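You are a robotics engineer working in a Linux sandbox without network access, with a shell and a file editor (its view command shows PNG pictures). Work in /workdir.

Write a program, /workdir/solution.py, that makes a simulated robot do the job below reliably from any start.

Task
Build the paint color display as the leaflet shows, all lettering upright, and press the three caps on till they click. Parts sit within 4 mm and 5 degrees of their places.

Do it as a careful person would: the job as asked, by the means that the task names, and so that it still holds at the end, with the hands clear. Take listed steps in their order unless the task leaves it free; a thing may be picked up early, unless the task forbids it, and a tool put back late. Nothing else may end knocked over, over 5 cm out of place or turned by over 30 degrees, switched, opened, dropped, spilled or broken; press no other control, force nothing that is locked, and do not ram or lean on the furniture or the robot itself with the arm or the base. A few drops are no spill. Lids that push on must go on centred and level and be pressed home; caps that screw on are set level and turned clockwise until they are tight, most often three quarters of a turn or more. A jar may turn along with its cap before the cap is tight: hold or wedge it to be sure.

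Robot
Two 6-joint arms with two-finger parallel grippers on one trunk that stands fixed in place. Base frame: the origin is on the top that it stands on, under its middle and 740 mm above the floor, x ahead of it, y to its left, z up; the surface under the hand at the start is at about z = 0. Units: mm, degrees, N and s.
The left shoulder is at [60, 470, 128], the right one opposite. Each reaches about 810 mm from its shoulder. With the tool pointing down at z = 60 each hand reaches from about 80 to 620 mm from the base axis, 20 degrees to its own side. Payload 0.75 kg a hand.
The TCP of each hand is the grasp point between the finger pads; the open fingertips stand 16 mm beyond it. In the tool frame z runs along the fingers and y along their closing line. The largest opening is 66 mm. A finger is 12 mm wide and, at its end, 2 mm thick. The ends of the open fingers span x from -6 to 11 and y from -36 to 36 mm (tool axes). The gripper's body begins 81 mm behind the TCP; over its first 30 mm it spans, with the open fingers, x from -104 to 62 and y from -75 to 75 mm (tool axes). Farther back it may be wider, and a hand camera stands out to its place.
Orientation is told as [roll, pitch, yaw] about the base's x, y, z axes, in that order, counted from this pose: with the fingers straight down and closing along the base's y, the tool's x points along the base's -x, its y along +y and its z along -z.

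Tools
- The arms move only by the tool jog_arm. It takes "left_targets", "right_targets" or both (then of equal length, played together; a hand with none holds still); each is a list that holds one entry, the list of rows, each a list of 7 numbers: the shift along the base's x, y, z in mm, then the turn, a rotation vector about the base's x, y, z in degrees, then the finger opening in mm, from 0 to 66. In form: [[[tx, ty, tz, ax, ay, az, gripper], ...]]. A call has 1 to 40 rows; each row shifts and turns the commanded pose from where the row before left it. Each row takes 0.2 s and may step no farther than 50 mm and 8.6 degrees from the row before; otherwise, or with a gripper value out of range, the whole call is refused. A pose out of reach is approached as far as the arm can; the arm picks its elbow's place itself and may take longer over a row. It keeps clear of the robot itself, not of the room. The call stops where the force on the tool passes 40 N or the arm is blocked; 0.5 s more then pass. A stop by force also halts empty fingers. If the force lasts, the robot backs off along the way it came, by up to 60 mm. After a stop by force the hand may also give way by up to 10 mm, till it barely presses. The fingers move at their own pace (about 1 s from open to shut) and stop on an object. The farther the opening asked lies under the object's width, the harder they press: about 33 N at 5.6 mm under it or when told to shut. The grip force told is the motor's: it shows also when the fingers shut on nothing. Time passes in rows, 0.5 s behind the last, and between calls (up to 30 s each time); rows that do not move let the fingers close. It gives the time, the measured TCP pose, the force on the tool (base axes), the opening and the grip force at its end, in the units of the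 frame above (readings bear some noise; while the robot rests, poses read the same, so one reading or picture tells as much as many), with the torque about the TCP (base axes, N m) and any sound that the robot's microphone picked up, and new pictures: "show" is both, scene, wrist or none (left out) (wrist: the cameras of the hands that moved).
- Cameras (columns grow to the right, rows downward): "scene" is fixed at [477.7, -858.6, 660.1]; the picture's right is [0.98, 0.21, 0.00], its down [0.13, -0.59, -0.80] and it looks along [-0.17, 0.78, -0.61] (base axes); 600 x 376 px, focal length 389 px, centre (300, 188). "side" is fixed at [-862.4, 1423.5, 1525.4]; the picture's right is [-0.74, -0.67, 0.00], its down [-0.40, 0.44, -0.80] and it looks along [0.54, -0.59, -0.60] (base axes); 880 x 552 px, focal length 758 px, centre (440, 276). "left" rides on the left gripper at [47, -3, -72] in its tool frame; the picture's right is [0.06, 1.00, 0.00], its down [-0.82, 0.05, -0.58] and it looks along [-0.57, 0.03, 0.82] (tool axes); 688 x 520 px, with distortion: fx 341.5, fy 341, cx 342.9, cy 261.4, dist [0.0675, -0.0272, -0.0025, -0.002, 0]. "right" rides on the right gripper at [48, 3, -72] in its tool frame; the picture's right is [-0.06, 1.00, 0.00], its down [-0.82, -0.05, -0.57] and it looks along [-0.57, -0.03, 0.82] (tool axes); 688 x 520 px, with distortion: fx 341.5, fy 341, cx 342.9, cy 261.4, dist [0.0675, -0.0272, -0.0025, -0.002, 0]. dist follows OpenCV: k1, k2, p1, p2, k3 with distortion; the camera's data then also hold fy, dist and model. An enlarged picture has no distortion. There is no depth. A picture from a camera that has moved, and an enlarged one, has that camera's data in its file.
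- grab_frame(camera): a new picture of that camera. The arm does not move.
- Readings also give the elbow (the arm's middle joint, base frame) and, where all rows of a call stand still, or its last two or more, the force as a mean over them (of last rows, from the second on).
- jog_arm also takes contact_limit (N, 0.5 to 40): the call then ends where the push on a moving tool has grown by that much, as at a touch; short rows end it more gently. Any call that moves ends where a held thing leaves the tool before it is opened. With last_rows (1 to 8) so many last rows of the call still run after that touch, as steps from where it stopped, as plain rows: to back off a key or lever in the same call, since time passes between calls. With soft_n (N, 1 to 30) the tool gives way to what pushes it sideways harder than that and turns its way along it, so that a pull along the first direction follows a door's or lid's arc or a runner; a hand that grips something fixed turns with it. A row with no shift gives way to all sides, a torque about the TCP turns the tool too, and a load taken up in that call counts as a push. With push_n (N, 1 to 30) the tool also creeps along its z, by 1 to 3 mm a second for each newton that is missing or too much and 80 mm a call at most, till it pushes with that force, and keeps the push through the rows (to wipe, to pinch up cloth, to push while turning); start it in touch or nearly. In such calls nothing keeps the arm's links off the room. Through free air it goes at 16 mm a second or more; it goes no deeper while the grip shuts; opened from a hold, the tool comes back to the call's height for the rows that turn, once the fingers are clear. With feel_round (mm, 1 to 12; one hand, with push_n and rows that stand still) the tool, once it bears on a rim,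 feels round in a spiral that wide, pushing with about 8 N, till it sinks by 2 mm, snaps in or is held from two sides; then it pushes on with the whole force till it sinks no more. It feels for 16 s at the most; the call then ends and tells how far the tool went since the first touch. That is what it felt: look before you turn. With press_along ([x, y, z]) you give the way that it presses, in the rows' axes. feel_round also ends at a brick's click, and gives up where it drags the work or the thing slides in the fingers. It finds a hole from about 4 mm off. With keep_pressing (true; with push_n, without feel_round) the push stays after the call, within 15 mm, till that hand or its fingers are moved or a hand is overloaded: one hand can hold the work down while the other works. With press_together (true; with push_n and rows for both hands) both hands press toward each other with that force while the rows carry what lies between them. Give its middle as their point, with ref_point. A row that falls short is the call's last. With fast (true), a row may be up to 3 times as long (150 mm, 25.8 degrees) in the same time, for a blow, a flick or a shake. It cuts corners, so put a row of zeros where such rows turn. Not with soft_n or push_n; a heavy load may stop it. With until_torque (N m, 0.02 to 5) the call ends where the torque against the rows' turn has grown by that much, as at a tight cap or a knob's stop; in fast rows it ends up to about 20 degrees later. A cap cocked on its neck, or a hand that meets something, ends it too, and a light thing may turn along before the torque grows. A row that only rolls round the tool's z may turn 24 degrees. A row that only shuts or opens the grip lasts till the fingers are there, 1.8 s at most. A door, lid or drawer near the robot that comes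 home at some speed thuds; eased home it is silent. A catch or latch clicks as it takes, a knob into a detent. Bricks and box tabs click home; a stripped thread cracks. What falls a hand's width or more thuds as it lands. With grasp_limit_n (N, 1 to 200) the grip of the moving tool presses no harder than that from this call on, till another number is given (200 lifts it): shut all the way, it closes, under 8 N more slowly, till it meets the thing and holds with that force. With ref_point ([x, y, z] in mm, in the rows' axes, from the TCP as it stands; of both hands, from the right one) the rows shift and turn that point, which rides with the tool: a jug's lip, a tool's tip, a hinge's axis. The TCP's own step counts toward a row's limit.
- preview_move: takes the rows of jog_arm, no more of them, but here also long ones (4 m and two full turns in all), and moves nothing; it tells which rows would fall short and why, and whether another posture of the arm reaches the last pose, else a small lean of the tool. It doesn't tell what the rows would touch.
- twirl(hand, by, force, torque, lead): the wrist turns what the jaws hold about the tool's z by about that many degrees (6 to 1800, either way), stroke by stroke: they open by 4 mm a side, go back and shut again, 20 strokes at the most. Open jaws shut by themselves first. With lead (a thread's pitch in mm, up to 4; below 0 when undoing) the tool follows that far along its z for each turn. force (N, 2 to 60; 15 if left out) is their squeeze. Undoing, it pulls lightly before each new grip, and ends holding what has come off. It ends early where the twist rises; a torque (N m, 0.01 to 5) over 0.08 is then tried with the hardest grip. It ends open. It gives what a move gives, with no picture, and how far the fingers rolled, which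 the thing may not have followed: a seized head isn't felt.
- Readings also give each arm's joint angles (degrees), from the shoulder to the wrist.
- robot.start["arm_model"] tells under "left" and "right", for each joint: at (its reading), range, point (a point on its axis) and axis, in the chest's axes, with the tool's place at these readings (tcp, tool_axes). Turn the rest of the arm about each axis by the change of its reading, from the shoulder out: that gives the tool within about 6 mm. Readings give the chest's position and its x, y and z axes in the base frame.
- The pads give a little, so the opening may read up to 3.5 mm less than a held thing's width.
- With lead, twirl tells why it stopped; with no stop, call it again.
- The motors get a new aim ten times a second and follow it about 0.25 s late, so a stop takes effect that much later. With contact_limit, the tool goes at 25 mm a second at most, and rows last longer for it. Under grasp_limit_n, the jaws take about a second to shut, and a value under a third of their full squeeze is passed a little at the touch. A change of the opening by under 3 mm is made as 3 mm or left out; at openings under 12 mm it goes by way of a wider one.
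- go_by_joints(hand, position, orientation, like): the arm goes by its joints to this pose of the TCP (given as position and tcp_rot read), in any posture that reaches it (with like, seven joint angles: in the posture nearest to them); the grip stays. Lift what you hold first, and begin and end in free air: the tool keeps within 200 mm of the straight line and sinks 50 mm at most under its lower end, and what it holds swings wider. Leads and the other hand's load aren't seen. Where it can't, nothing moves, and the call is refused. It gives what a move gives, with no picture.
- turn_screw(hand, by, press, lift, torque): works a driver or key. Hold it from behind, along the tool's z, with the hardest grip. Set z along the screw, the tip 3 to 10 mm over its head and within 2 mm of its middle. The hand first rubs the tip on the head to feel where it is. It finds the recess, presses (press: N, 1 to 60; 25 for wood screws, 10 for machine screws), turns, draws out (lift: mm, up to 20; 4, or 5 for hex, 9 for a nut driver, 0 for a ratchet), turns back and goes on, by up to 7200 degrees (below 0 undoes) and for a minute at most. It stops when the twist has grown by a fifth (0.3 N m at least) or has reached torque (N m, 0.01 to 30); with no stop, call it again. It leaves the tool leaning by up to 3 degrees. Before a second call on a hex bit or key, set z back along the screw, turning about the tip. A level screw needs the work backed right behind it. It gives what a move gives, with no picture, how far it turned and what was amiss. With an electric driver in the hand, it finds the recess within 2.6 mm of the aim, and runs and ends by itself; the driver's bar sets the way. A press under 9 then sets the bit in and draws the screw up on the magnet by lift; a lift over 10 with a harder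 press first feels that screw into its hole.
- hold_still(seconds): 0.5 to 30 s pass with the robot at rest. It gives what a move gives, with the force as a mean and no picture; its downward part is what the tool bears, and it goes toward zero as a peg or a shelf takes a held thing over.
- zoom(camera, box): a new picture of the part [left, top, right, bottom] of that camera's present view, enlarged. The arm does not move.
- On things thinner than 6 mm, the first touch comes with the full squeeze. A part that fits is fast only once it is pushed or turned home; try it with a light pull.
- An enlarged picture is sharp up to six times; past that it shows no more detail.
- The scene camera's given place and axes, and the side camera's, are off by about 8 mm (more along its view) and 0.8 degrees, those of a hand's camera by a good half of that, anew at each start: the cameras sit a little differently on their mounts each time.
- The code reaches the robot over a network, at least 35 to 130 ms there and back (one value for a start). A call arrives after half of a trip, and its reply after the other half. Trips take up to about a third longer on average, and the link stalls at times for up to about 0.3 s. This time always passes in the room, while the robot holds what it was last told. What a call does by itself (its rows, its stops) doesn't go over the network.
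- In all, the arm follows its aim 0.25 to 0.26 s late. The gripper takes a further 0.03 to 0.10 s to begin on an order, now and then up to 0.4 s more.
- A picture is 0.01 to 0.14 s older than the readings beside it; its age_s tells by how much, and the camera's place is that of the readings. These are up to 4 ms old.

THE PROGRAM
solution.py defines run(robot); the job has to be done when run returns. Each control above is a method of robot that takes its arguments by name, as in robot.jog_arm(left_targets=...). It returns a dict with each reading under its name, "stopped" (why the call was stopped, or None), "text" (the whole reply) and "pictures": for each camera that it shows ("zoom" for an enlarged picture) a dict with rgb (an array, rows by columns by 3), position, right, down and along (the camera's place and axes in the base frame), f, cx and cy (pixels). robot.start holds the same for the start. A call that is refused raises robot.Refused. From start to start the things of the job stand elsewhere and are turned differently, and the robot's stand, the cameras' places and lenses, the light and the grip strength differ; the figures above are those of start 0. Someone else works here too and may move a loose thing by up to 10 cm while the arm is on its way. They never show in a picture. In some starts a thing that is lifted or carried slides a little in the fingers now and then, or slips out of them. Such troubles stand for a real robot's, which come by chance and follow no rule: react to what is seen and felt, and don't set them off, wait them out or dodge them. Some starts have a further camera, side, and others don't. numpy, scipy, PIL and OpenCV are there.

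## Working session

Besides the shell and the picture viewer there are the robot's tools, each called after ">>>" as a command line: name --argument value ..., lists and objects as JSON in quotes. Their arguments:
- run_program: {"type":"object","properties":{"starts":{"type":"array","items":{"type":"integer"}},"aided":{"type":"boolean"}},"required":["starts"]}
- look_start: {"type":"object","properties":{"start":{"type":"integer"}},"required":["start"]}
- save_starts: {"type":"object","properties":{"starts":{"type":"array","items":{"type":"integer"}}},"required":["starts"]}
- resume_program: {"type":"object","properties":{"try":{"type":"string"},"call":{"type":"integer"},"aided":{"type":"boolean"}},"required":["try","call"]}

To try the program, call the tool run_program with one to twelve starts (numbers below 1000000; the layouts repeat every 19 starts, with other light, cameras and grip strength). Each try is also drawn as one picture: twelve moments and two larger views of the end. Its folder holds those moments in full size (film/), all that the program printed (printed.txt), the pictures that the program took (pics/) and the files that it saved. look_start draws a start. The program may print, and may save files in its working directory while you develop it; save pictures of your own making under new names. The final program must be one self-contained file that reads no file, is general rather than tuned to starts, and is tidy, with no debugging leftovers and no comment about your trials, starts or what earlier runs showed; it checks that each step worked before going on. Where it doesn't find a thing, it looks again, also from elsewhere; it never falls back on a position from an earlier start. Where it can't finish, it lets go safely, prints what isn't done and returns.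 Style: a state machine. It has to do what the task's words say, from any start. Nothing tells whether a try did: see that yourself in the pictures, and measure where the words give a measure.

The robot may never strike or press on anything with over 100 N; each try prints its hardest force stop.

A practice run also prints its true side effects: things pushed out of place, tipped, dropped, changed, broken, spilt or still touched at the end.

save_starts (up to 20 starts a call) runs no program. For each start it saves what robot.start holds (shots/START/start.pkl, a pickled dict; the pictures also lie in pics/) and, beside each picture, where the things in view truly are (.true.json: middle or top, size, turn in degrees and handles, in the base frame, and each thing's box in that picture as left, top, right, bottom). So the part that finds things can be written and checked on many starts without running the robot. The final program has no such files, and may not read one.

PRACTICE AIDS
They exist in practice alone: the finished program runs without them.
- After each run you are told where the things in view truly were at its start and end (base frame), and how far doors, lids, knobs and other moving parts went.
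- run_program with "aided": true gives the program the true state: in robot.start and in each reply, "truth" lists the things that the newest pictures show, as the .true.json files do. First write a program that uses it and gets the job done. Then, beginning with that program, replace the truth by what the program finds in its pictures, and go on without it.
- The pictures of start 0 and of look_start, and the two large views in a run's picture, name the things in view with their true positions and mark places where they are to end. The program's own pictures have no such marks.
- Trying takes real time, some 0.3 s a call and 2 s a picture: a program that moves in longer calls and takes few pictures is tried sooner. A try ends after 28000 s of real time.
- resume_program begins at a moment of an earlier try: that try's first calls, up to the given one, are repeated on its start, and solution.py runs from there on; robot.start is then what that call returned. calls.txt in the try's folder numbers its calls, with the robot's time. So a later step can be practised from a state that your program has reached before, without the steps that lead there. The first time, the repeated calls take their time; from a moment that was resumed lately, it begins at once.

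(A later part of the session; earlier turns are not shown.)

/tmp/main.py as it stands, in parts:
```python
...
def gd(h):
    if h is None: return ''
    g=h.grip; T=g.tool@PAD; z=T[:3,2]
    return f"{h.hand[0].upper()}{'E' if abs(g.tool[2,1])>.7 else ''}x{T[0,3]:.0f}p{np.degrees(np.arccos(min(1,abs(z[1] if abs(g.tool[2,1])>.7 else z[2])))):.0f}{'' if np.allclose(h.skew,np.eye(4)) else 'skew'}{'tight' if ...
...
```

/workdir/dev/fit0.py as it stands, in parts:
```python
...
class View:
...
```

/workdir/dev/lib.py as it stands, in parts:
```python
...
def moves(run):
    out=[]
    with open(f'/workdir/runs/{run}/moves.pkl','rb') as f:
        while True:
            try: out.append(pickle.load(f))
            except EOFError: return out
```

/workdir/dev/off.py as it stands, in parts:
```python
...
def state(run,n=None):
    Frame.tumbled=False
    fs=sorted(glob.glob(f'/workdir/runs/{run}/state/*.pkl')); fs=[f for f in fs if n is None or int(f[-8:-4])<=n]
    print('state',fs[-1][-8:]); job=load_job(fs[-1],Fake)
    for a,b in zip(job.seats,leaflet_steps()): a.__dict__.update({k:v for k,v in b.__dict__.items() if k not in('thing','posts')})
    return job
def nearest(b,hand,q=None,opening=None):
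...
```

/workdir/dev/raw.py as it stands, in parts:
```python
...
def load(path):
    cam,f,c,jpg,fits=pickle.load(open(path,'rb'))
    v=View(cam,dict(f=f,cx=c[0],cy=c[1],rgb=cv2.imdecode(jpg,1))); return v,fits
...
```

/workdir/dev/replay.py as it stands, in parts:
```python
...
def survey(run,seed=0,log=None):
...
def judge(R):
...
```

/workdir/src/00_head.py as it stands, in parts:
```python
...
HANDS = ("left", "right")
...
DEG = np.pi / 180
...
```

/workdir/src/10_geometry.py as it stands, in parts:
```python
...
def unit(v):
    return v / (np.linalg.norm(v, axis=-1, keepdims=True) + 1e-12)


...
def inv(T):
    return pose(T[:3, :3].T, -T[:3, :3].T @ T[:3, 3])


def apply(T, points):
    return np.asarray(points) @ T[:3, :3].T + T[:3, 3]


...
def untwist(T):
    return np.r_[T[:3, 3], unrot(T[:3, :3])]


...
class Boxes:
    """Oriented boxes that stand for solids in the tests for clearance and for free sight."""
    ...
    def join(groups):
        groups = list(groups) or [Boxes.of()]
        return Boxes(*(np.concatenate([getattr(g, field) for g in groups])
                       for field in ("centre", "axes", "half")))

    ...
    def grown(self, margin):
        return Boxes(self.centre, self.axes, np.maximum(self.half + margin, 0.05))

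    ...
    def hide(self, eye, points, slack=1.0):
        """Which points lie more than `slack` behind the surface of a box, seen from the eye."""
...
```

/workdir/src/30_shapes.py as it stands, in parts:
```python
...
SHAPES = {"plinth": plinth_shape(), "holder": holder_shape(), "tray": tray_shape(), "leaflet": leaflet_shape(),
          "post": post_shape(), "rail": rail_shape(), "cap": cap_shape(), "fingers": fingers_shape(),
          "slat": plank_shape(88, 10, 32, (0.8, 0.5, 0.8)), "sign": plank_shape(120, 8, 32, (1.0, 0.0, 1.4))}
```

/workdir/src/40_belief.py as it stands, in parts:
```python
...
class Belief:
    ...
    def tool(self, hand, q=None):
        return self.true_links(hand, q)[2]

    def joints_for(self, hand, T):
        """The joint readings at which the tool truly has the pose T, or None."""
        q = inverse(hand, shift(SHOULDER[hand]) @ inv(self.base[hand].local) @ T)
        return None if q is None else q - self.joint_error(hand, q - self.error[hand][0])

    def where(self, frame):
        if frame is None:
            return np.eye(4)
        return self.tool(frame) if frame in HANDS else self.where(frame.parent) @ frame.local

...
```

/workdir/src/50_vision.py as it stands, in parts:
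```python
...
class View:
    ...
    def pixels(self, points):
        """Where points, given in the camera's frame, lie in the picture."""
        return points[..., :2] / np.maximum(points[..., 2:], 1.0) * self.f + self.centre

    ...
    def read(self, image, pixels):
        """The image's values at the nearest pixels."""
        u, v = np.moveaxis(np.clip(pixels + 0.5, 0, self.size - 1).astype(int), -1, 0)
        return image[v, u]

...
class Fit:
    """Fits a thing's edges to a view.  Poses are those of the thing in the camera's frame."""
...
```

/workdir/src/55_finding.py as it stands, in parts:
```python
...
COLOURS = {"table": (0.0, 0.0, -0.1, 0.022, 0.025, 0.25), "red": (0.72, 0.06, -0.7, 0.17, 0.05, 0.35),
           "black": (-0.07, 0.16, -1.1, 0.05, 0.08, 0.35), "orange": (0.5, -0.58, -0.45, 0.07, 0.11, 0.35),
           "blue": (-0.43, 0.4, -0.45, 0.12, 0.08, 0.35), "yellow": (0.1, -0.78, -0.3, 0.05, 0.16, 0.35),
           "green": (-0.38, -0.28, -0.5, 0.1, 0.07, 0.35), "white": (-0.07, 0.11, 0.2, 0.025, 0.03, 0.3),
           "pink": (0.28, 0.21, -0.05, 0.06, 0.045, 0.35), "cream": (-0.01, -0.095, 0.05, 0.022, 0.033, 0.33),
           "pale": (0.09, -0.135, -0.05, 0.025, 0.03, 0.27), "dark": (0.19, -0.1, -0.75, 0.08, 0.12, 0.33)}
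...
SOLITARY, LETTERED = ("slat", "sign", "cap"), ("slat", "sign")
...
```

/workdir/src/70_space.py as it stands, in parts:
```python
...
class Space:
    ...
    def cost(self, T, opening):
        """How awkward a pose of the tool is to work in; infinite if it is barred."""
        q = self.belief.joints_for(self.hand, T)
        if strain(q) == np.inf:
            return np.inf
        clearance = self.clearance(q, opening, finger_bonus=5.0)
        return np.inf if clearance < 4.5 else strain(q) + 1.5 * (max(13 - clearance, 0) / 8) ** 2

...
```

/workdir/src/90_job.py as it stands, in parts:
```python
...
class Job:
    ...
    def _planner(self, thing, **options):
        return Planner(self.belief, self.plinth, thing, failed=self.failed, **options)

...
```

```bash
cd /workdir; cat >> dev/replay.py <<'E'
FITS=[]
_acc0=Fit.accept
def _acc(f):
    d=untwist(inv(f.expected)@f.pose); FITS.append((f,f"{f.thing.name}{'*' if f.view.f>800 else ''}:{f.support:.2f}/{f.surprise:.1f}/{np.linalg.norm(d[:3]):.0f}mm/n{f.count}")); _acc0(f)
Fit.accept=_acc
def show_log(R,n,un):
    print(n,R.cam,' '.join(t for f,t in FITS if f.thing.kind!='fingers'),'UNSEEN',*[t.name for t in un],(R.b.error[R.cam][0]/DEG).round(1) if R.cam in HANDS else ''); FITS.clear()
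E
cat > /tmp/r6.py <<'E'
exec(open('/workdir/dev/replay.py').read())
R=survey(sys.argv[1],int(sys.argv[2]),show_log); print(judge(R))
E
export OMP_NUM_THREADS=1 OPENBLAS_NUM_THREADS=1; python /tmp/r6.py 049_start532014 6 > /tmp/a.txt & python /tmp/r6.py 049_start532014 9 > /tmp/b.txt; wait;  python /tmp/r6.py 049_start532014 1 > /tmp/c.txt; cut -c1-330 /tmp/a.txt; echo; head -10 /tmp/b.txt | cut -c1-330; echo; head -10 /tmp/c.txt | cut -c1-330
```

```text
12 right leaflet:0.94/0.2/2mm/n98 sign*:0.76/1.9/22mm/n107 cap*:0.56/0.4/2mm/n48 UNSEEN [-0.1  0.6  0.2 -0.7 -2.3 -0.1]
18 right leaflet:0.59/0.8/4mm/n81 sign:0.70/2.5/9mm/n54 cap:0.70/0.5/13mm/n20 plinth:0.65/1.3/8mm/n166 holder:0.61/0.3/9mm/n131 cap*:0.52/0.1/1mm/n48 UNSEEN [-0.1  0.5  0.2 -2.1 -0.5  1.4]
23 right plinth:0.59/2.5/8mm/n122 holder:0.74/2.5/4mm/n93 sign:0.88/1.7/16mm/n52 rail:0.89/1.7/3mm/n117 pink*:0.74/0.5/11mm/n164 UNSEEN post post cap [-0.1  1.1 -0.8 -3.3 -0.4  1. ]
28 right holder:0.77/3.7/11mm/n124 post:0.67/1.5/1mm/n35 post:0.92/1.1/1mm/n23 post:0.90/0.9/0mm/n32 sign:0.65/2.4/3mm/n75 cap:0.56/2.9/3mm/n25 cap*:0.58/0.3/1mm/n48 UNSEEN leaflet [-0.4  1.  -1.5 -3.   1.  -0.2]
33 right holder:0.82/2.3/4mm/n122 post:0.53/2.0/1mm/n59 post:0.81/2.1/1mm/n79 post:0.80/1.4/1mm/n100 sign:0.74/1.9/2mm/n59 cap:0.80/1.0/0mm/n26 cap:0.60/1.2/1mm/n26 UNSEEN rail [-0.7  0.3 -0.7 -3.4  0.8 -0.6]
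37 right sign:0.81/3.3/6mm/n55 cap:0.60/1.0/0mm/n25 cap:0.69/0.8/0mm/n26 blue*:0.52/1.6/9mm/n183 UNSEEN [-0.7 -0.  -0.4 -3.8  0.7 -0.8]
42 right holder:0.84/0.7/1mm/n82 sign:0.59/1.0/1mm/n24 UNSEEN blue [-0.6 -0.1 -0.3 -3.7  0.7 -0.8]
46 right plinth:0.74/0.8/2mm/n33 holder:0.82/2.2/1mm/n181 post:0.65/0.5/0mm/n34 post:0.78/1.3/0mm/n97 post:0.53/0.6/0mm/n127 cap:0.61/1.0/1mm/n25 UNSEEN blue [-0.6 -0.  -0.3 -3.8  0.7 -0.8]
53 left plinth:0.72/2.2/33mm/n215 cap:0.65/0.8/1mm/n23 leaflet:0.90/0.3/15mm/n110 rail:0.49/0.6/0mm/n104 pink:0.74/0.7/2mm/n39 black*:0.81/1.4/11mm/n183 UNSEEN sign [-0.3  0.4 -0.5  1.4 -0.6  3.5]
59 left plinth:0.66/1.5/3mm/n197 holder:0.62/0.6/0mm/n21 leaflet:0.83/0.6/0mm/n85 black:0.57/2.3/3mm/n63 red*:0.73/0.6/3mm/n183 blue*:0.92/1.0/4mm/n142 UNSEEN [-0.6  0.2 -0.2  1.  -0.6  2.6]
65 left plinth:0.65/1.3/3mm/n125 holder:0.73/1.7/1mm/n91 post:0.49/0.5/0mm/n27 post:0.59/0.6/0mm/n14 sign:0.48/1.2/1mm/n54 red:0.59/0.7/2mm/n28 blue:0.65/0.7/2mm/n12 cap:0.57/0.8/1mm/n16 UNSEEN rail post pink cap [-0.5  0.5 -0.8  0.9 -0.1  2.4]
69 left plinth:0.64/0.7/1mm/n77 leaflet:0.78/0.3/0mm/n26 red:0.57/1.3/1mm/n54 black:0.70/2.9/4mm/n37 blue:0.88/1.4/2mm/n43 pink:0.89/2.1/2mm/n50 rail:0.54/1.4/1mm/n77 tray:0.83/0.9/11mm/n346 red*:0.88/0.8/7mm/n116 yellow*:0.79/0.9/5mm/n183 green*:0.85/0.8/3mm/n154 UNSEEN [-0.6  0.5 -0.4  1.  -0.3  2.3]
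77 left plinth:0.62/0.7/1mm/n153 tray:0.92/1.0/1mm/n347 leaflet:0.62/0.2/0mm/n38 red:0.67/0.7/0mm/n41 blue:0.89/0.8/0mm/n54 yellow:0.77/1.5/1mm/n60 green:0.87/1.2/0mm/n49 pink:0.51/2.8/3mm/n50 white*:0.55/1.1/4mm/n183 UNSEEN [-0.6  0.3 -0.2  1.  -0.4  2.4]
83 left plinth:0.78/0.2/0mm/n20 tray:0.85/2.1/1mm/n283 red:0.71/0.5/0mm/n42 white:0.93/0.8/2mm/n34 orange*:0.77/1.3/9mm/n183 UNSEEN [-0.5  0.2 -0.2  1.  -0.3  2.5]
89 left tray:0.93/0.7/1mm/n255 orange:0.76/3.5/5mm/n66 blue:0.73/1.4/1mm/n33 yellow:0.71/2.3/1mm/n61 green:0.54/0.5/0mm/n34 orange*:0.90/0.8/2mm/n181 UNSEEN [-0.5  0.2 -0.2  0.9 -0.3  2.4]
93 left plinth:0.84/0.3/0mm/n40 tray:0.94/0.7/0mm/n223 leaflet:0.51/0.2/0mm/n47 black:0.71/1.9/1mm/n60 orange:0.67/1.2/1mm/n13 blue:0.79/1.2/0mm/n65 yellow:0.81/0.7/0mm/n66 green:0.82/0.9/0mm/n62 UNSEEN [-0.5  0.  -0.2  0.9 -0.4  2.4]
97 scene plinth:0.84/1.0/17mm/n108 tray:0.89/0.5/0mm/n138 holder:0.80/0.8/3mm/n47 leaflet:0.94/0.4/0mm/n120 post:0.69/0.8/0mm/n49 post:0.76/0.2/0mm/n49 post:0.84/0.4/0mm/n19 sign:0.62/0.2/0mm/n36 red:0.52/0.4/0mm/n18 black:0.87/0.2/0mm/n24 orange:0.65/0.3/0mm/n21 blue:0.66/0.2/0mm/n24 yellow:0.83/0.4/0mm/n21 green:0.58/0.2/0mm/n
98 side plinth:0.84/0.8/11mm/n161 tray:0.87/0.8/1mm/n301 holder:0.81/0.6/1mm/n93 leaflet:0.77/0.8/1mm/n178 post:0.57/0.8/0mm/n64 post:0.65/1.0/0mm/n54 post:0.51/1.5/0mm/n49 sign:0.52/0.7/0mm/n39 red:0.78/0.6/0mm/n31 black:0.80/0.5/0mm/n39 orange:0.72/0.8/1mm/n43 blue:0.85/0.6/0mm/n29 yellow:0.82/0.3/0mm/n29 green:0.81/0.5/0mm/n4
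med 2 

12 right leaflet:0.94/0.2/3mm/n98 sign*:0.71/2.0/21mm/n107 cap*:0.58/0.3/2mm/n48 UNSEEN [-0.   0.6  0.2 -0.9 -2.4 -0.2]
18 right leaflet:0.60/0.8/4mm/n81 sign:0.75/2.4/8mm/n53 cap:0.70/0.5/13mm/n20 plinth:0.65/1.2/14mm/n166 holder:0.61/0.5/20mm/n131 cap*:0.55/0.1/1mm/n48 UNSEEN [ 0.1  0.5  0.1 -2.2 -0.5  1.5]
23 right plinth:0.59/2.4/8mm/n122 holder:0.74/2.4/3mm/n93 sign:0.73/1.3/14mm/n73 rail:0.89/1.7/8mm/n117 pink*:0.74/0.5/10mm/n164 UNSEEN post post cap [-0.   1.1 -0.7 -3.3 -0.4  1.1]
28 right holder:0.77/3.7/12mm/n124 post:0.67/1.5/1mm/n35 post:0.92/1.1/1mm/n23 post:0.90/0.9/0mm/n32 cap:0.56/2.6/2mm/n25 sign:0.73/1.5/3mm/n75 cap*:0.60/0.3/1mm/n48 UNSEEN leaflet [-0.6  1.1 -1.4 -3.   0.8  0. ]
33 right holder:0.82/2.8/5mm/n122 post:0.54/1.8/1mm/n58 post:0.80/2.1/1mm/n79 post:0.80/1.3/1mm/n100 sign:0.77/0.7/1mm/n57 cap:0.81/0.6/0mm/n26 cap:0.59/0.9/1mm/n26 UNSEEN rail [-0.8  0.2 -0.6 -3.4  0.7 -0.3]
37 right sign:0.84/3.6/7mm/n55 cap:0.60/0.6/0mm/n25 cap:0.69/0.8/0mm/n26 blue*:0.51/1.6/2mm/n183 UNSEEN [-0.8 -0.  -0.3 -3.8  0.6 -0.6]
42 right holder:0.84/0.7/1mm/n85 sign:0.65/0.7/0mm/n24 UNSEEN blue [-0.8 -0.1 -0.3 -3.8  0.7 -0.7]
46 right plinth:0.76/1.0/2mm/n33 holder:0.82/2.1/1mm/n181 post:0.66/0.5/0mm/n34 post:0.77/1.6/0mm/n97 post:0.53/0.7/0mm/n127 cap:0.60/1.1/1mm/n25 UNSEEN blue [-0.8  0.1 -0.4 -3.8  0.7 -0.7]
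53 left plinth:0.72/2.3/36mm/n215 cap:0.65/0.8/1mm/n23 leaflet:0.90/0.3/14mm/n110 rail:0.51/0.9/1mm/n104 pink:0.74/0.7/2mm/n39 black*:0.81/1.4/8mm/n183 UNSEEN sign [-0.2  0.4 -0.5  1.3 -0.5  3.6]
59 left plinth:0.66/1.4/3mm/n197 holder:0.62/0.6/0mm/n21 leaflet:0.84/0.5/0mm/n85 black:0.58/2.3/3mm/n63 red*:0.73/0.6/10mm/n183 blue*:0.91/1.0/4mm/n142 UNSEEN [-0.5  0.1 -0.2  0.9 -0.6  2.7]

12 right leaflet:0.94/0.2/3mm/n98 sign*:0.71/2.0/22mm/n106 cap*:0.57/0.3/2mm/n48 UNSEEN [-0.   0.6  0.2 -0.9 -2.3 -0.4]
18 right leaflet:0.59/0.8/3mm/n81 sign:0.75/2.4/8mm/n53 cap:0.71/0.5/14mm/n19 plinth:0.65/1.2/4mm/n166 holder:0.61/0.4/9mm/n131 cap*:0.53/0.1/1mm/n48 UNSEEN [ 0.   0.5  0.1 -2.2 -0.5  1.5]
23 right plinth:0.59/2.4/8mm/n122 holder:0.74/2.4/3mm/n93 sign:0.79/0.9/10mm/n70 rail:0.89/1.7/5mm/n117 pink*:0.73/0.6/4mm/n161 UNSEEN post post cap [-0.2  1.  -0.6 -3.3 -0.4  1.2]
28 right holder:0.76/3.9/12mm/n123 post:0.67/1.4/1mm/n35 post:0.92/1.1/1mm/n23 post:0.90/0.9/0mm/n32 sign:0.50/1.3/3mm/n75 cap:0.49/2.5/2mm/n25 cap*:0.66/0.3/1mm/n48 UNSEEN leaflet [-0.8  0.7 -1.1 -2.9  0.6  0. ]
33 right holder:0.82/2.9/5mm/n122 post:0.56/1.5/1mm/n56 post:0.80/2.0/1mm/n79 post:0.80/1.2/1mm/n104 cap:0.80/0.5/0mm/n26 cap:0.59/1.0/0mm/n26 sign:0.84/1.9/6mm/n57 UNSEEN rail [-1.   0.  -0.4 -3.4  0.6 -0.3]
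37 right sign:0.87/3.2/10mm/n57 cap:0.57/2.3/2mm/n25 cap:0.69/0.6/0mm/n26 blue*:0.51/1.5/5mm/n183 UNSEEN [-1.1 -0.1 -0.3 -3.7  0.6 -0.6]
42 right holder:0.85/0.8/1mm/n86 sign:0.69/0.5/0mm/n24 UNSEEN blue [-1.1 -0.1 -0.3 -3.7  0.6 -0.6]
46 right plinth:0.76/1.1/2mm/n33 holder:0.81/2.3/1mm/n181 post:0.63/0.7/0mm/n35 post:0.77/1.6/0mm/n97 post:0.53/0.7/0mm/n127 sign:0.67/0.5/0mm/n10 cap:0.64/0.9/1mm/n25 UNSEEN blue [-1.1 -0.  -0.3 -3.8  0.6 -0.7]
53 left plinth:0.70/2.8/38mm/n215 cap:0.63/1.6/2mm/n23 leaflet:0.85/0.4/15mm/n111 rail:0.51/1.6/2mm/n104 pink:0.74/0.4/3mm/n39 black*:0.81/1.4/9mm/n183 UNSEEN sign [ 0.   0.7 -0.9  1.3 -0.5  4.1]
59 left plinth:0.66/2.0/5mm/n197 holder:0.61/0.3/0mm/n21 leaflet:0.86/0.4/0mm/n85 black:0.55/1.4/1mm/n63 red*:0.73/0.6/2mm/n183 blue*:0.92/1.0/3mm/n142 UNSEEN [-0.5  0.4 -0.6  1.  -0.5  2.7]
```

```bash
cd /workdir; cat >> dev/replay.py <<'E'
for _s in SHAPES.values():
    if _s.spans: _s.skin
E
export OMP_NUM_THREADS=1 OPENBLAS_NUM_THREADS=1; python /tmp/r6.py 049_start532014 6 > /tmp/a.txt & python /tmp/r6.py 049_start532014 9 > /tmp/b.txt; wait; (head -9 /tmp/a.txt; tail -1 /tmp/a.txt) | cut -c1-300; echo; (head -9 /tmp/b.txt; tail -1 /tmp/b.txt) | cut -c1-300
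```

```text
12 right leaflet:0.94/0.2/4mm/n98 sign*:0.75/1.9/22mm/n107 cap*:0.58/0.4/2mm/n48 UNSEEN [-0.   0.5  0.2 -0.5 -2.2 -0.2]
18 right leaflet:0.52/1.0/8mm/n83 sign:0.71/0.9/1mm/n50 cap:0.74/0.6/25mm/n19 cap*:0.50/0.3/1mm/n48 UNSEEN [-0.1  0.4  0.1  0.3 -2.6  2.5]
23 right sign:0.77/0.6/18mm/n46 rail:0.83/0.7/13mm/n117 pink*:0.70/1.0/5mm/n171 UNSEEN cap [-0.   0.4 -0.1  0.3 -2.7  2.6]
28 right sign:0.63/1.9/4mm/n77 cap:0.58/0.5/14mm/n25 holder:0.62/1.9/20mm/n136 cap*:0.67/0.0/1mm/n48 UNSEEN leaflet [-0.4  0.6 -1.3  0.2 -1.5  2.2]
33 right sign:0.52/3.0/7mm/n77 holder:0.76/1.1/17mm/n122 cap:0.72/0.8/15mm/n26 cap:0.67/0.7/15mm/n26 UNSEEN rail post post post [-1.3  1.3 -1.8 -0.  -1.2  1.1]
37 right sign:0.86/1.7/65mm/n62 cap:0.83/2.0/85mm/n26 cap:0.72/2.0/89mm/n24 blue*:0.53/0.6/3mm/n183 UNSEEN [-1.3  1.4 -2.  -0.  -1.   1. ]
42 right sign:0.49/2.0/3mm/n27 blue:0.85/3.1/81mm/n41 UNSEEN holder [-1.3  1.4 -2.  -0.1 -1.   1.2]
46 right holder:0.79/3.6/7mm/n179 cap:0.72/0.5/24mm/n25 UNSEEN post post post sign [-1.3  1.6 -2.2 -0.3 -0.9  1.2]
53 left leaflet:0.76/2.0/22mm/n113 pink:0.64/1.8/11mm/n33 cap:0.58/1.2/48mm/n24 plinth:0.66/3.0/3mm/n216 black*:0.81/1.4/10mm/n183 UNSEEN rail [ 0.5 -0.4  0.4  1.   1.6  6.7]
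med 11 

12 right leaflet:0.94/0.2/5mm/n98 sign*:0.64/2.0/22mm/n123 cap*:0.58/0.4/2mm/n48 UNSEEN [-0.   0.6  0.3 -0.9 -2.3 -0.2]
18 right leaflet:0.53/1.1/9mm/n83 sign:0.76/0.8/1mm/n50 cap:0.74/0.7/25mm/n19 cap*:0.48/0.3/1mm/n48 UNSEEN [-0.1  0.5  0.1  0.1 -2.6  2.7]
23 right sign:0.79/0.8/18mm/n76 rail:0.83/0.7/13mm/n117 pink*:0.73/1.2/4mm/n170 UNSEEN cap [-0.   0.5 -0.1  0.2 -2.8  2.7]
28 right sign:0.75/1.8/22mm/n75 holder:0.67/2.2/11mm/n136 cap*:0.71/0.1/0mm/n48 UNSEEN leaflet cap [ 0.3  1.2 -1.4 -0.7 -2.3  3.5]
33 right sign:0.63/3.7/10mm/n73 holder:0.74/1.1/15mm/n122 post:0.49/3.5/3mm/n55 post:0.81/3.7/2mm/n77 post:0.78/2.8/1mm/n100 cap:0.68/0.8/26mm/n26 UNSEEN rail cap [-0.6  2.  -2.  -1.9 -1.8  2.9]
37 right sign:0.59/0.2/0mm/n16 cap:0.64/0.8/30mm/n25 cap:0.67/1.1/41mm/n26 blue*:0.51/1.4/6mm/n183 UNSEEN [-0.6  2.2 -2.4 -1.9 -1.6  2.9]
42 right  UNSEEN holder blue [-0.6  2.2 -2.4 -1.9 -1.6  2.9]
46 right holder:0.53/1.2/1mm/n182 cap:0.72/0.8/24mm/n25 UNSEEN post post post blue [-0.6  2.2 -2.4 -1.9 -1.5  3.1]
53 left leaflet:0.67/2.3/30mm/n111 sign:0.49/0.7/4mm/n10 pink:0.74/1.0/41mm/n39 cap:0.61/1.3/51mm/n24 plinth:0.70/2.7/3mm/n215 black*:0.81/1.4/11mm/n183 UNSEEN rail [ 0.3 -0.2  0.3  1.6  0.8  6.8]
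med 9 sign:55mm
```

```bash
cd /workdir; cat dev/raw.py; ls runs/*/raw 2>/dev/null | grep -c pkl; ls -d runs/*/raw | wc -l
cat > /tmp/l1.py <<'E'
exec(open('/workdir/dev/lib.py').read())
out=[]
fs=sorted(glob.glob('/workdir/runs/*/raw/*.pkl'))
for f in fs:
    cam,fo,c,jpg,fits=pickle.load(open(f,'rb'))
    fits=[x for x in fits if x[1] in LETTERED and x[4] and x[3]>.6]
    if not fits: continue
    v=None
    for name,kind,T,sup,ok,scr in fits[-1:]:
        eye=inv(T)[:3,3]
        if abs(unit(eye)[1])<.25 or fo/np.linalg.norm(eye)<2: continue
        v=View(cam,dict(f=fo,cx=c[0],cy=c[1],rgb=cv2.imdecode(jpg,1)))
        x,z=np.meshgrid(np.arange(-32,32,.4),[-6,-5,-4,-3,3,4,5,6,-12,12])
        P=apply(T,np.c_[x.ravel(),np.full(x.size,np.sign(eye[1])*SHAPES[kind].size[1]/2),z.ravel()]); px=v.pixels(P)
        hid=Boxes(*scr).grown(3).hide(np.zeros(3),P,5.)
        us=(v.read(v.valid,px)&~hid).reshape(x.shape)[:8].all(0); u2=us[1:]&us[:-1]
        if u2.mean()<.3: continue
        t=cv2.remap(v.tones,px.reshape(*x.shape,2).astype(np.float32),None,cv2.INTER_LINEAR).mean(2)
        lo,up=(np.diff(t[:8])[:,u2]**2).reshape(2,-1).mean(1)+.012
        vd=1 if up>5*lo else -1 if lo>5*up else 0
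        if not vd: continue
        band,blank=(t[4:8],t[:4])[::vd]; band,blank=band[:,us],blank[:,us]
        tint=np.median(v.read(v.tints,px).reshape(*x.shape,3)[[0,1,2,3] if vd>0 else [4,5,6,7]][:,us].reshape(-1,3),0)
        out.append((name,f,band.mean()-blank.mean(),band.std(),((band-band.mean())**3).mean()/band.std()**3,*tint))
pickle.dump(out,open('/tmp/letters.pkl','wb'))
for n in sorted({o[0] for o in out}):
    A=np.array([o[2:] for o in out if o[0]==n]); print(n,len(A),'diff',np.percentile(A[:,0],[0,1,5,50,95,99,100]),'skew',np.percentile(A[:,2],[0,5,50,95,100]))
E
time python /tmp/l1.py
```

```text
"""offline fits on saved enlarged pictures"""
exec(open('/workdir/dev/lib.py').read())
def load(path):
    cam,f,c,jpg,fits=pickle.load(open(path,'rb'))
    v=View(cam,dict(f=f,cx=c[0],cy=c[1],rgb=cv2.imdecode(jpg,1))); return v,fits
def fit_at(v,kind,T,screens,prior,mask=None):
    f=Fit.__new__(Fit); f.view=v; f.thing=Frame(kind,None,T,None,kind); f.mask=np.ones(v.rgb.shape[:2],bool) if mask is None else mask
    f.expected=f.pose=T; f.prior=prior; f.screens=Boxes(*screens); f.support=0; f.count=0; f.filled=f.shown=1; f.run(); return f
def crop(v,T,r=22,size=200):
    u=v.pixels(T[:3,3]); k=r*v.f/T[2,3]; M=np.array([[size/2/k,0,size/2-u[0]*size/2/k],[0,size/2/k,size/2-u[1]*size/2/k]])
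    return cv2.warpAffine(bright(v,1.1),M,(size,size))
9202
81
black 167 diff [1.16 1.37 1.63 2.52 3.06 3.54 3.74] skew [-0.41  0.04  0.4   0.79  1.2 ]
blue 189 diff [0.82 0.95 1.08 1.85 2.33 2.61 2.78] skew [-0.41  0.06  0.37  0.8   1.15]
green 192 diff [0.59 0.67 0.85 1.79 2.47 2.66 2.89] skew [-0.67 -0.05  0.36  1.03  1.43]
orange 154 diff [-1.64 -1.46 -1.36 -0.79 -0.24  0.02  0.33] skew [-0.83 -0.61 -0.34  0.34  0.7 ]
pink 218 diff [-2.24 -2.09 -1.92 -1.29 -0.72 -0.31 -0.13] skew [-1.85 -1.01 -0.54 -0.26  0.25]
red 198 diff [-1.75 -0.66  1.96  2.66  3.1   3.24  3.38] skew [-0.63 -0.18  0.14  0.35  0.5 ]
sign 236 diff [-1.93 -1.77 -1.47 -0.98 -0.41 -0.17  0.86] skew [-1.38 -1.3  -0.94 -0.49 -0.09]
white 97 diff [-2.12 -2.1  -1.8  -1.11 -0.68 -0.55 -0.33] skew [-2.46 -1.91 -1.05 -0.19  0.45]
yellow 159 diff [-1.57 -1.47 -1.3  -0.75 -0.22 -0.07  0.04] skew [-2.54 -1.74 -1.09 -0.48  0.1 ]
real	0m44.147s
user	0m26.618s
sys	0m12.811s
```

```bash
cd /workdir; cat > /tmp/l2.py <<'E'
exec(open('/workdir/dev/off.py').read())
import io,contextlib
out=pickle.load(open('/tmp/letters.pkl','rb')); tabs={}; rows=[]
for o in out:
    run=o[1].split('/')[3]
    if run not in tabs:
        try:
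            with contextlib.redirect_stdout(io.StringIO()): tabs[run]=state(run).worker.eyes.tables
        except Exception as e: tabs[run]=None
    if not tabs[run]: continue
    cam=pickle.load(open(o[1],'rb'))[0]; t=np.array(o[5:])-np.median(tabs[run][cam] or sum(tabs[run].values(),[]),0)
    M=np.array(list(COLOURS.values())); lab=list(COLOURS)[np.argmin((((t-M[:,:3])/M[:,3:])**2).sum(1)+2*np.log(M[:,3:]).sum(1))]
    name='pink' if o[0]=='red' and o[2]<0 else o[0]
    rows.append((name,lab,t))
pickle.dump(rows,open('/tmp/tints.pkl','wb'))
for n in sorted({r[0] for r in rows}):
    A=np.array([r[2] for r in rows if r[0]==n]); print(n,dict(collections.Counter(r[1] for r in rows if r[0]==n)),A.mean(0),A.std(0))
for n in('pink','red','white','black'):
    A=np.array([r[2] for r in rows if r[0]==n]); A=A[np.argsort(A[:,2])]
    print(n,*[f'{a.mean(0)}±{a.std(0)[:2]}' for a in np.array_split(A,[len(A)//12,len(A)//4,len(A)//2,3*len(A)//4])])
E
python /tmp/l2.py
```

```text
black {'black': 158} [-0.07  0.15 -1.52] [0.03 0.03 0.26]
blue {'blue': 174} [-0.5   0.43 -0.8 ] [0.03 0.03 0.2 ]
green {'green': 183} [-0.43 -0.4  -0.89] [0.02 0.04 0.21]
orange {'orange': 147} [ 0.58 -0.72 -0.89] [0.02 0.07 0.22]
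pink {'pink': 205, 'red': 4} [ 0.35  0.19 -0.31] [0.02 0.02 0.2 ]
red {'red': 173} [ 0.96  0.01 -1.12] [0.06 0.04 0.29]
sign {'cream': 192, 'dark': 3, 'pale': 9} [ 0.01 -0.11 -0.16] [0.01 0.02 0.24]
white {'table': 18, 'white': 74} [-0.05  0.06 -0.02] [0.01 0.02 0.17]
yellow {'yellow': 151} [ 0.15 -0.94 -0.58] [0.02 0.06 0.21]
pink [ 0.38  0.16 -0.68]±[0.02 0.02] [ 0.37  0.17 -0.49]±[0.01 0.01] [ 0.36  0.18 -0.39]±[0.01 0.01] [ 0.35  0.2  -0.26]±[0.01 0.02] [ 0.33  0.22 -0.06]±[0.03 0.01]
red [ 1.02 -0.07 -1.66]±[0.05 0.03] [ 0.99 -0.02 -1.36]±[0.05 0.02] [ 0.96  0.01 -1.22]±[0.05 0.04] [ 0.94  0.01 -1.08]±[0.06 0.03] [ 0.93  0.04 -0.73]±[0.05 0.01]
white [-0.04  0.04 -0.35]±[0.02 0.02] [-0.04  0.05 -0.18]±[0.01 0.01] [-0.04  0.05 -0.08]±[0.01 0.01] [-0.05  0.07  0.04]±[0.01 0.01] [-0.06  0.08  0.19]±[0.01 0.01]
black [-0.03  0.12 -1.92]±[0.03 0.04] [-0.06  0.14 -1.75]±[0.03 0.03] [-0.06  0.15 -1.62]±[0.02 0.03] [-0.08  0.16 -1.48]±[0.02 0.02] [-0.09  0.18 -1.16]±[0.02 0.02]
```

```bash
cd /workdir; cat dev/ed.py; cat > /tmp/r7.py <<'E'
exec(open('/workdir/dev/off.py').read())
import pickle
for n in (418,443,483):
    job=state('050_start532014',n); b=job.belief; p=job.plan; h=p.first
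    pl=job._planner(p.thing); T=b.where(p.thing)@h.grip.tool@h.skew
    print(gd(h),[round(pl.spaces[h.hand].cost(T,o),2) for o in (h.grip.width+h.spare,h.grip.width)],nearest(b,h.hand,b.joints_for(h.hand,T),h.grip.width))
f=open('/workdir/runs/050_start532014/moves.pkl','rb'); M=[]
try:
    while 1: M.append(pickle.load(f))
except EOFError: pass
print([(m['call'],m['why'][:10],round(m['width'],1),m['grip']) for m in M if 436<=m['call']<=443 or 459<=m['call']<=464 or 498<=m['call']<=503])
E
python /tmp/r7.py
```

```text
def sub(p,a,b):
    p=p if p.startswith('/') else __import__('glob').glob(f'/workdir/src/{p}*')[0]
    s=open(p).read(); assert s.count(a)==1,(p,a,s.count(a)); open(p,'w').write(s.replace(a,b))
def cut(p,a,b,new):
    p=__import__('glob').glob(f'/workdir/src/{p}*')[0]; s=open(p).read(); i=s.index(a); j=s.index(b,i) if b else len(s); open(p,'w').write(s[:i]+new+s[j:])
state 0418.pkl
Lx20p48 [np.float64(1.19), inf] [(-5.7, 'fingers', 'post7'), (-0.0, 'fingers', 'red9'), (7.4, 'palm', 'post7')]
state 0443.pkl
Lx20p48 [np.float64(1.47), inf] [(-6.5, 'fingers', 'post7'), (-0.0, 'fingers', 'red9'), (7.4, 'palm', 'post7')]
state 0483.pkl
LEx0p0skew [np.float64(0.04), np.float64(0.0)] [(-1.7, 'fingers', 'red9'), (13.7, 'fingers', 'plinth0'), (15.3, 'fingers', 'post6')]
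[(437, 'set_grip<t', 24.2, 24.0), (438, 'follow<tak', 24.2, 24.0), (439, '_nudge<ali', 24.2, 24.0), (440, '_nudge<swi', 24.2, 24.0), (441, 'set_grip<t', 16.5, 0.0), (442, 'set_grip<t', 24.4, 24.0), (443, 'follow<sli', 24.4, 24.0), (459, 'set_grip<t', 24.2, 24.0), (460, 'follow<tak', 24.2, 24.0), (461, '_nudge<ali', 24.2, 24.0), (462, '_nudge<swi', 24.2, 24.0), (463, 'set_grip<t', 16.1, 0.0), (464, 'set_grip<t', 24.2, 24.0), (498, '_nudge<ali', 46.2, 46.0), (499, '_nudge<ali', 46.0, 46.0), (500, '_nudge<ali', 45.8, 46.0), (501, '_nudge<swi', 46.0, 46.0), (502, 'set_grip<t', 0.0, 0.0), (503, 'set_grip<t', 46.2, 46.0)]
```

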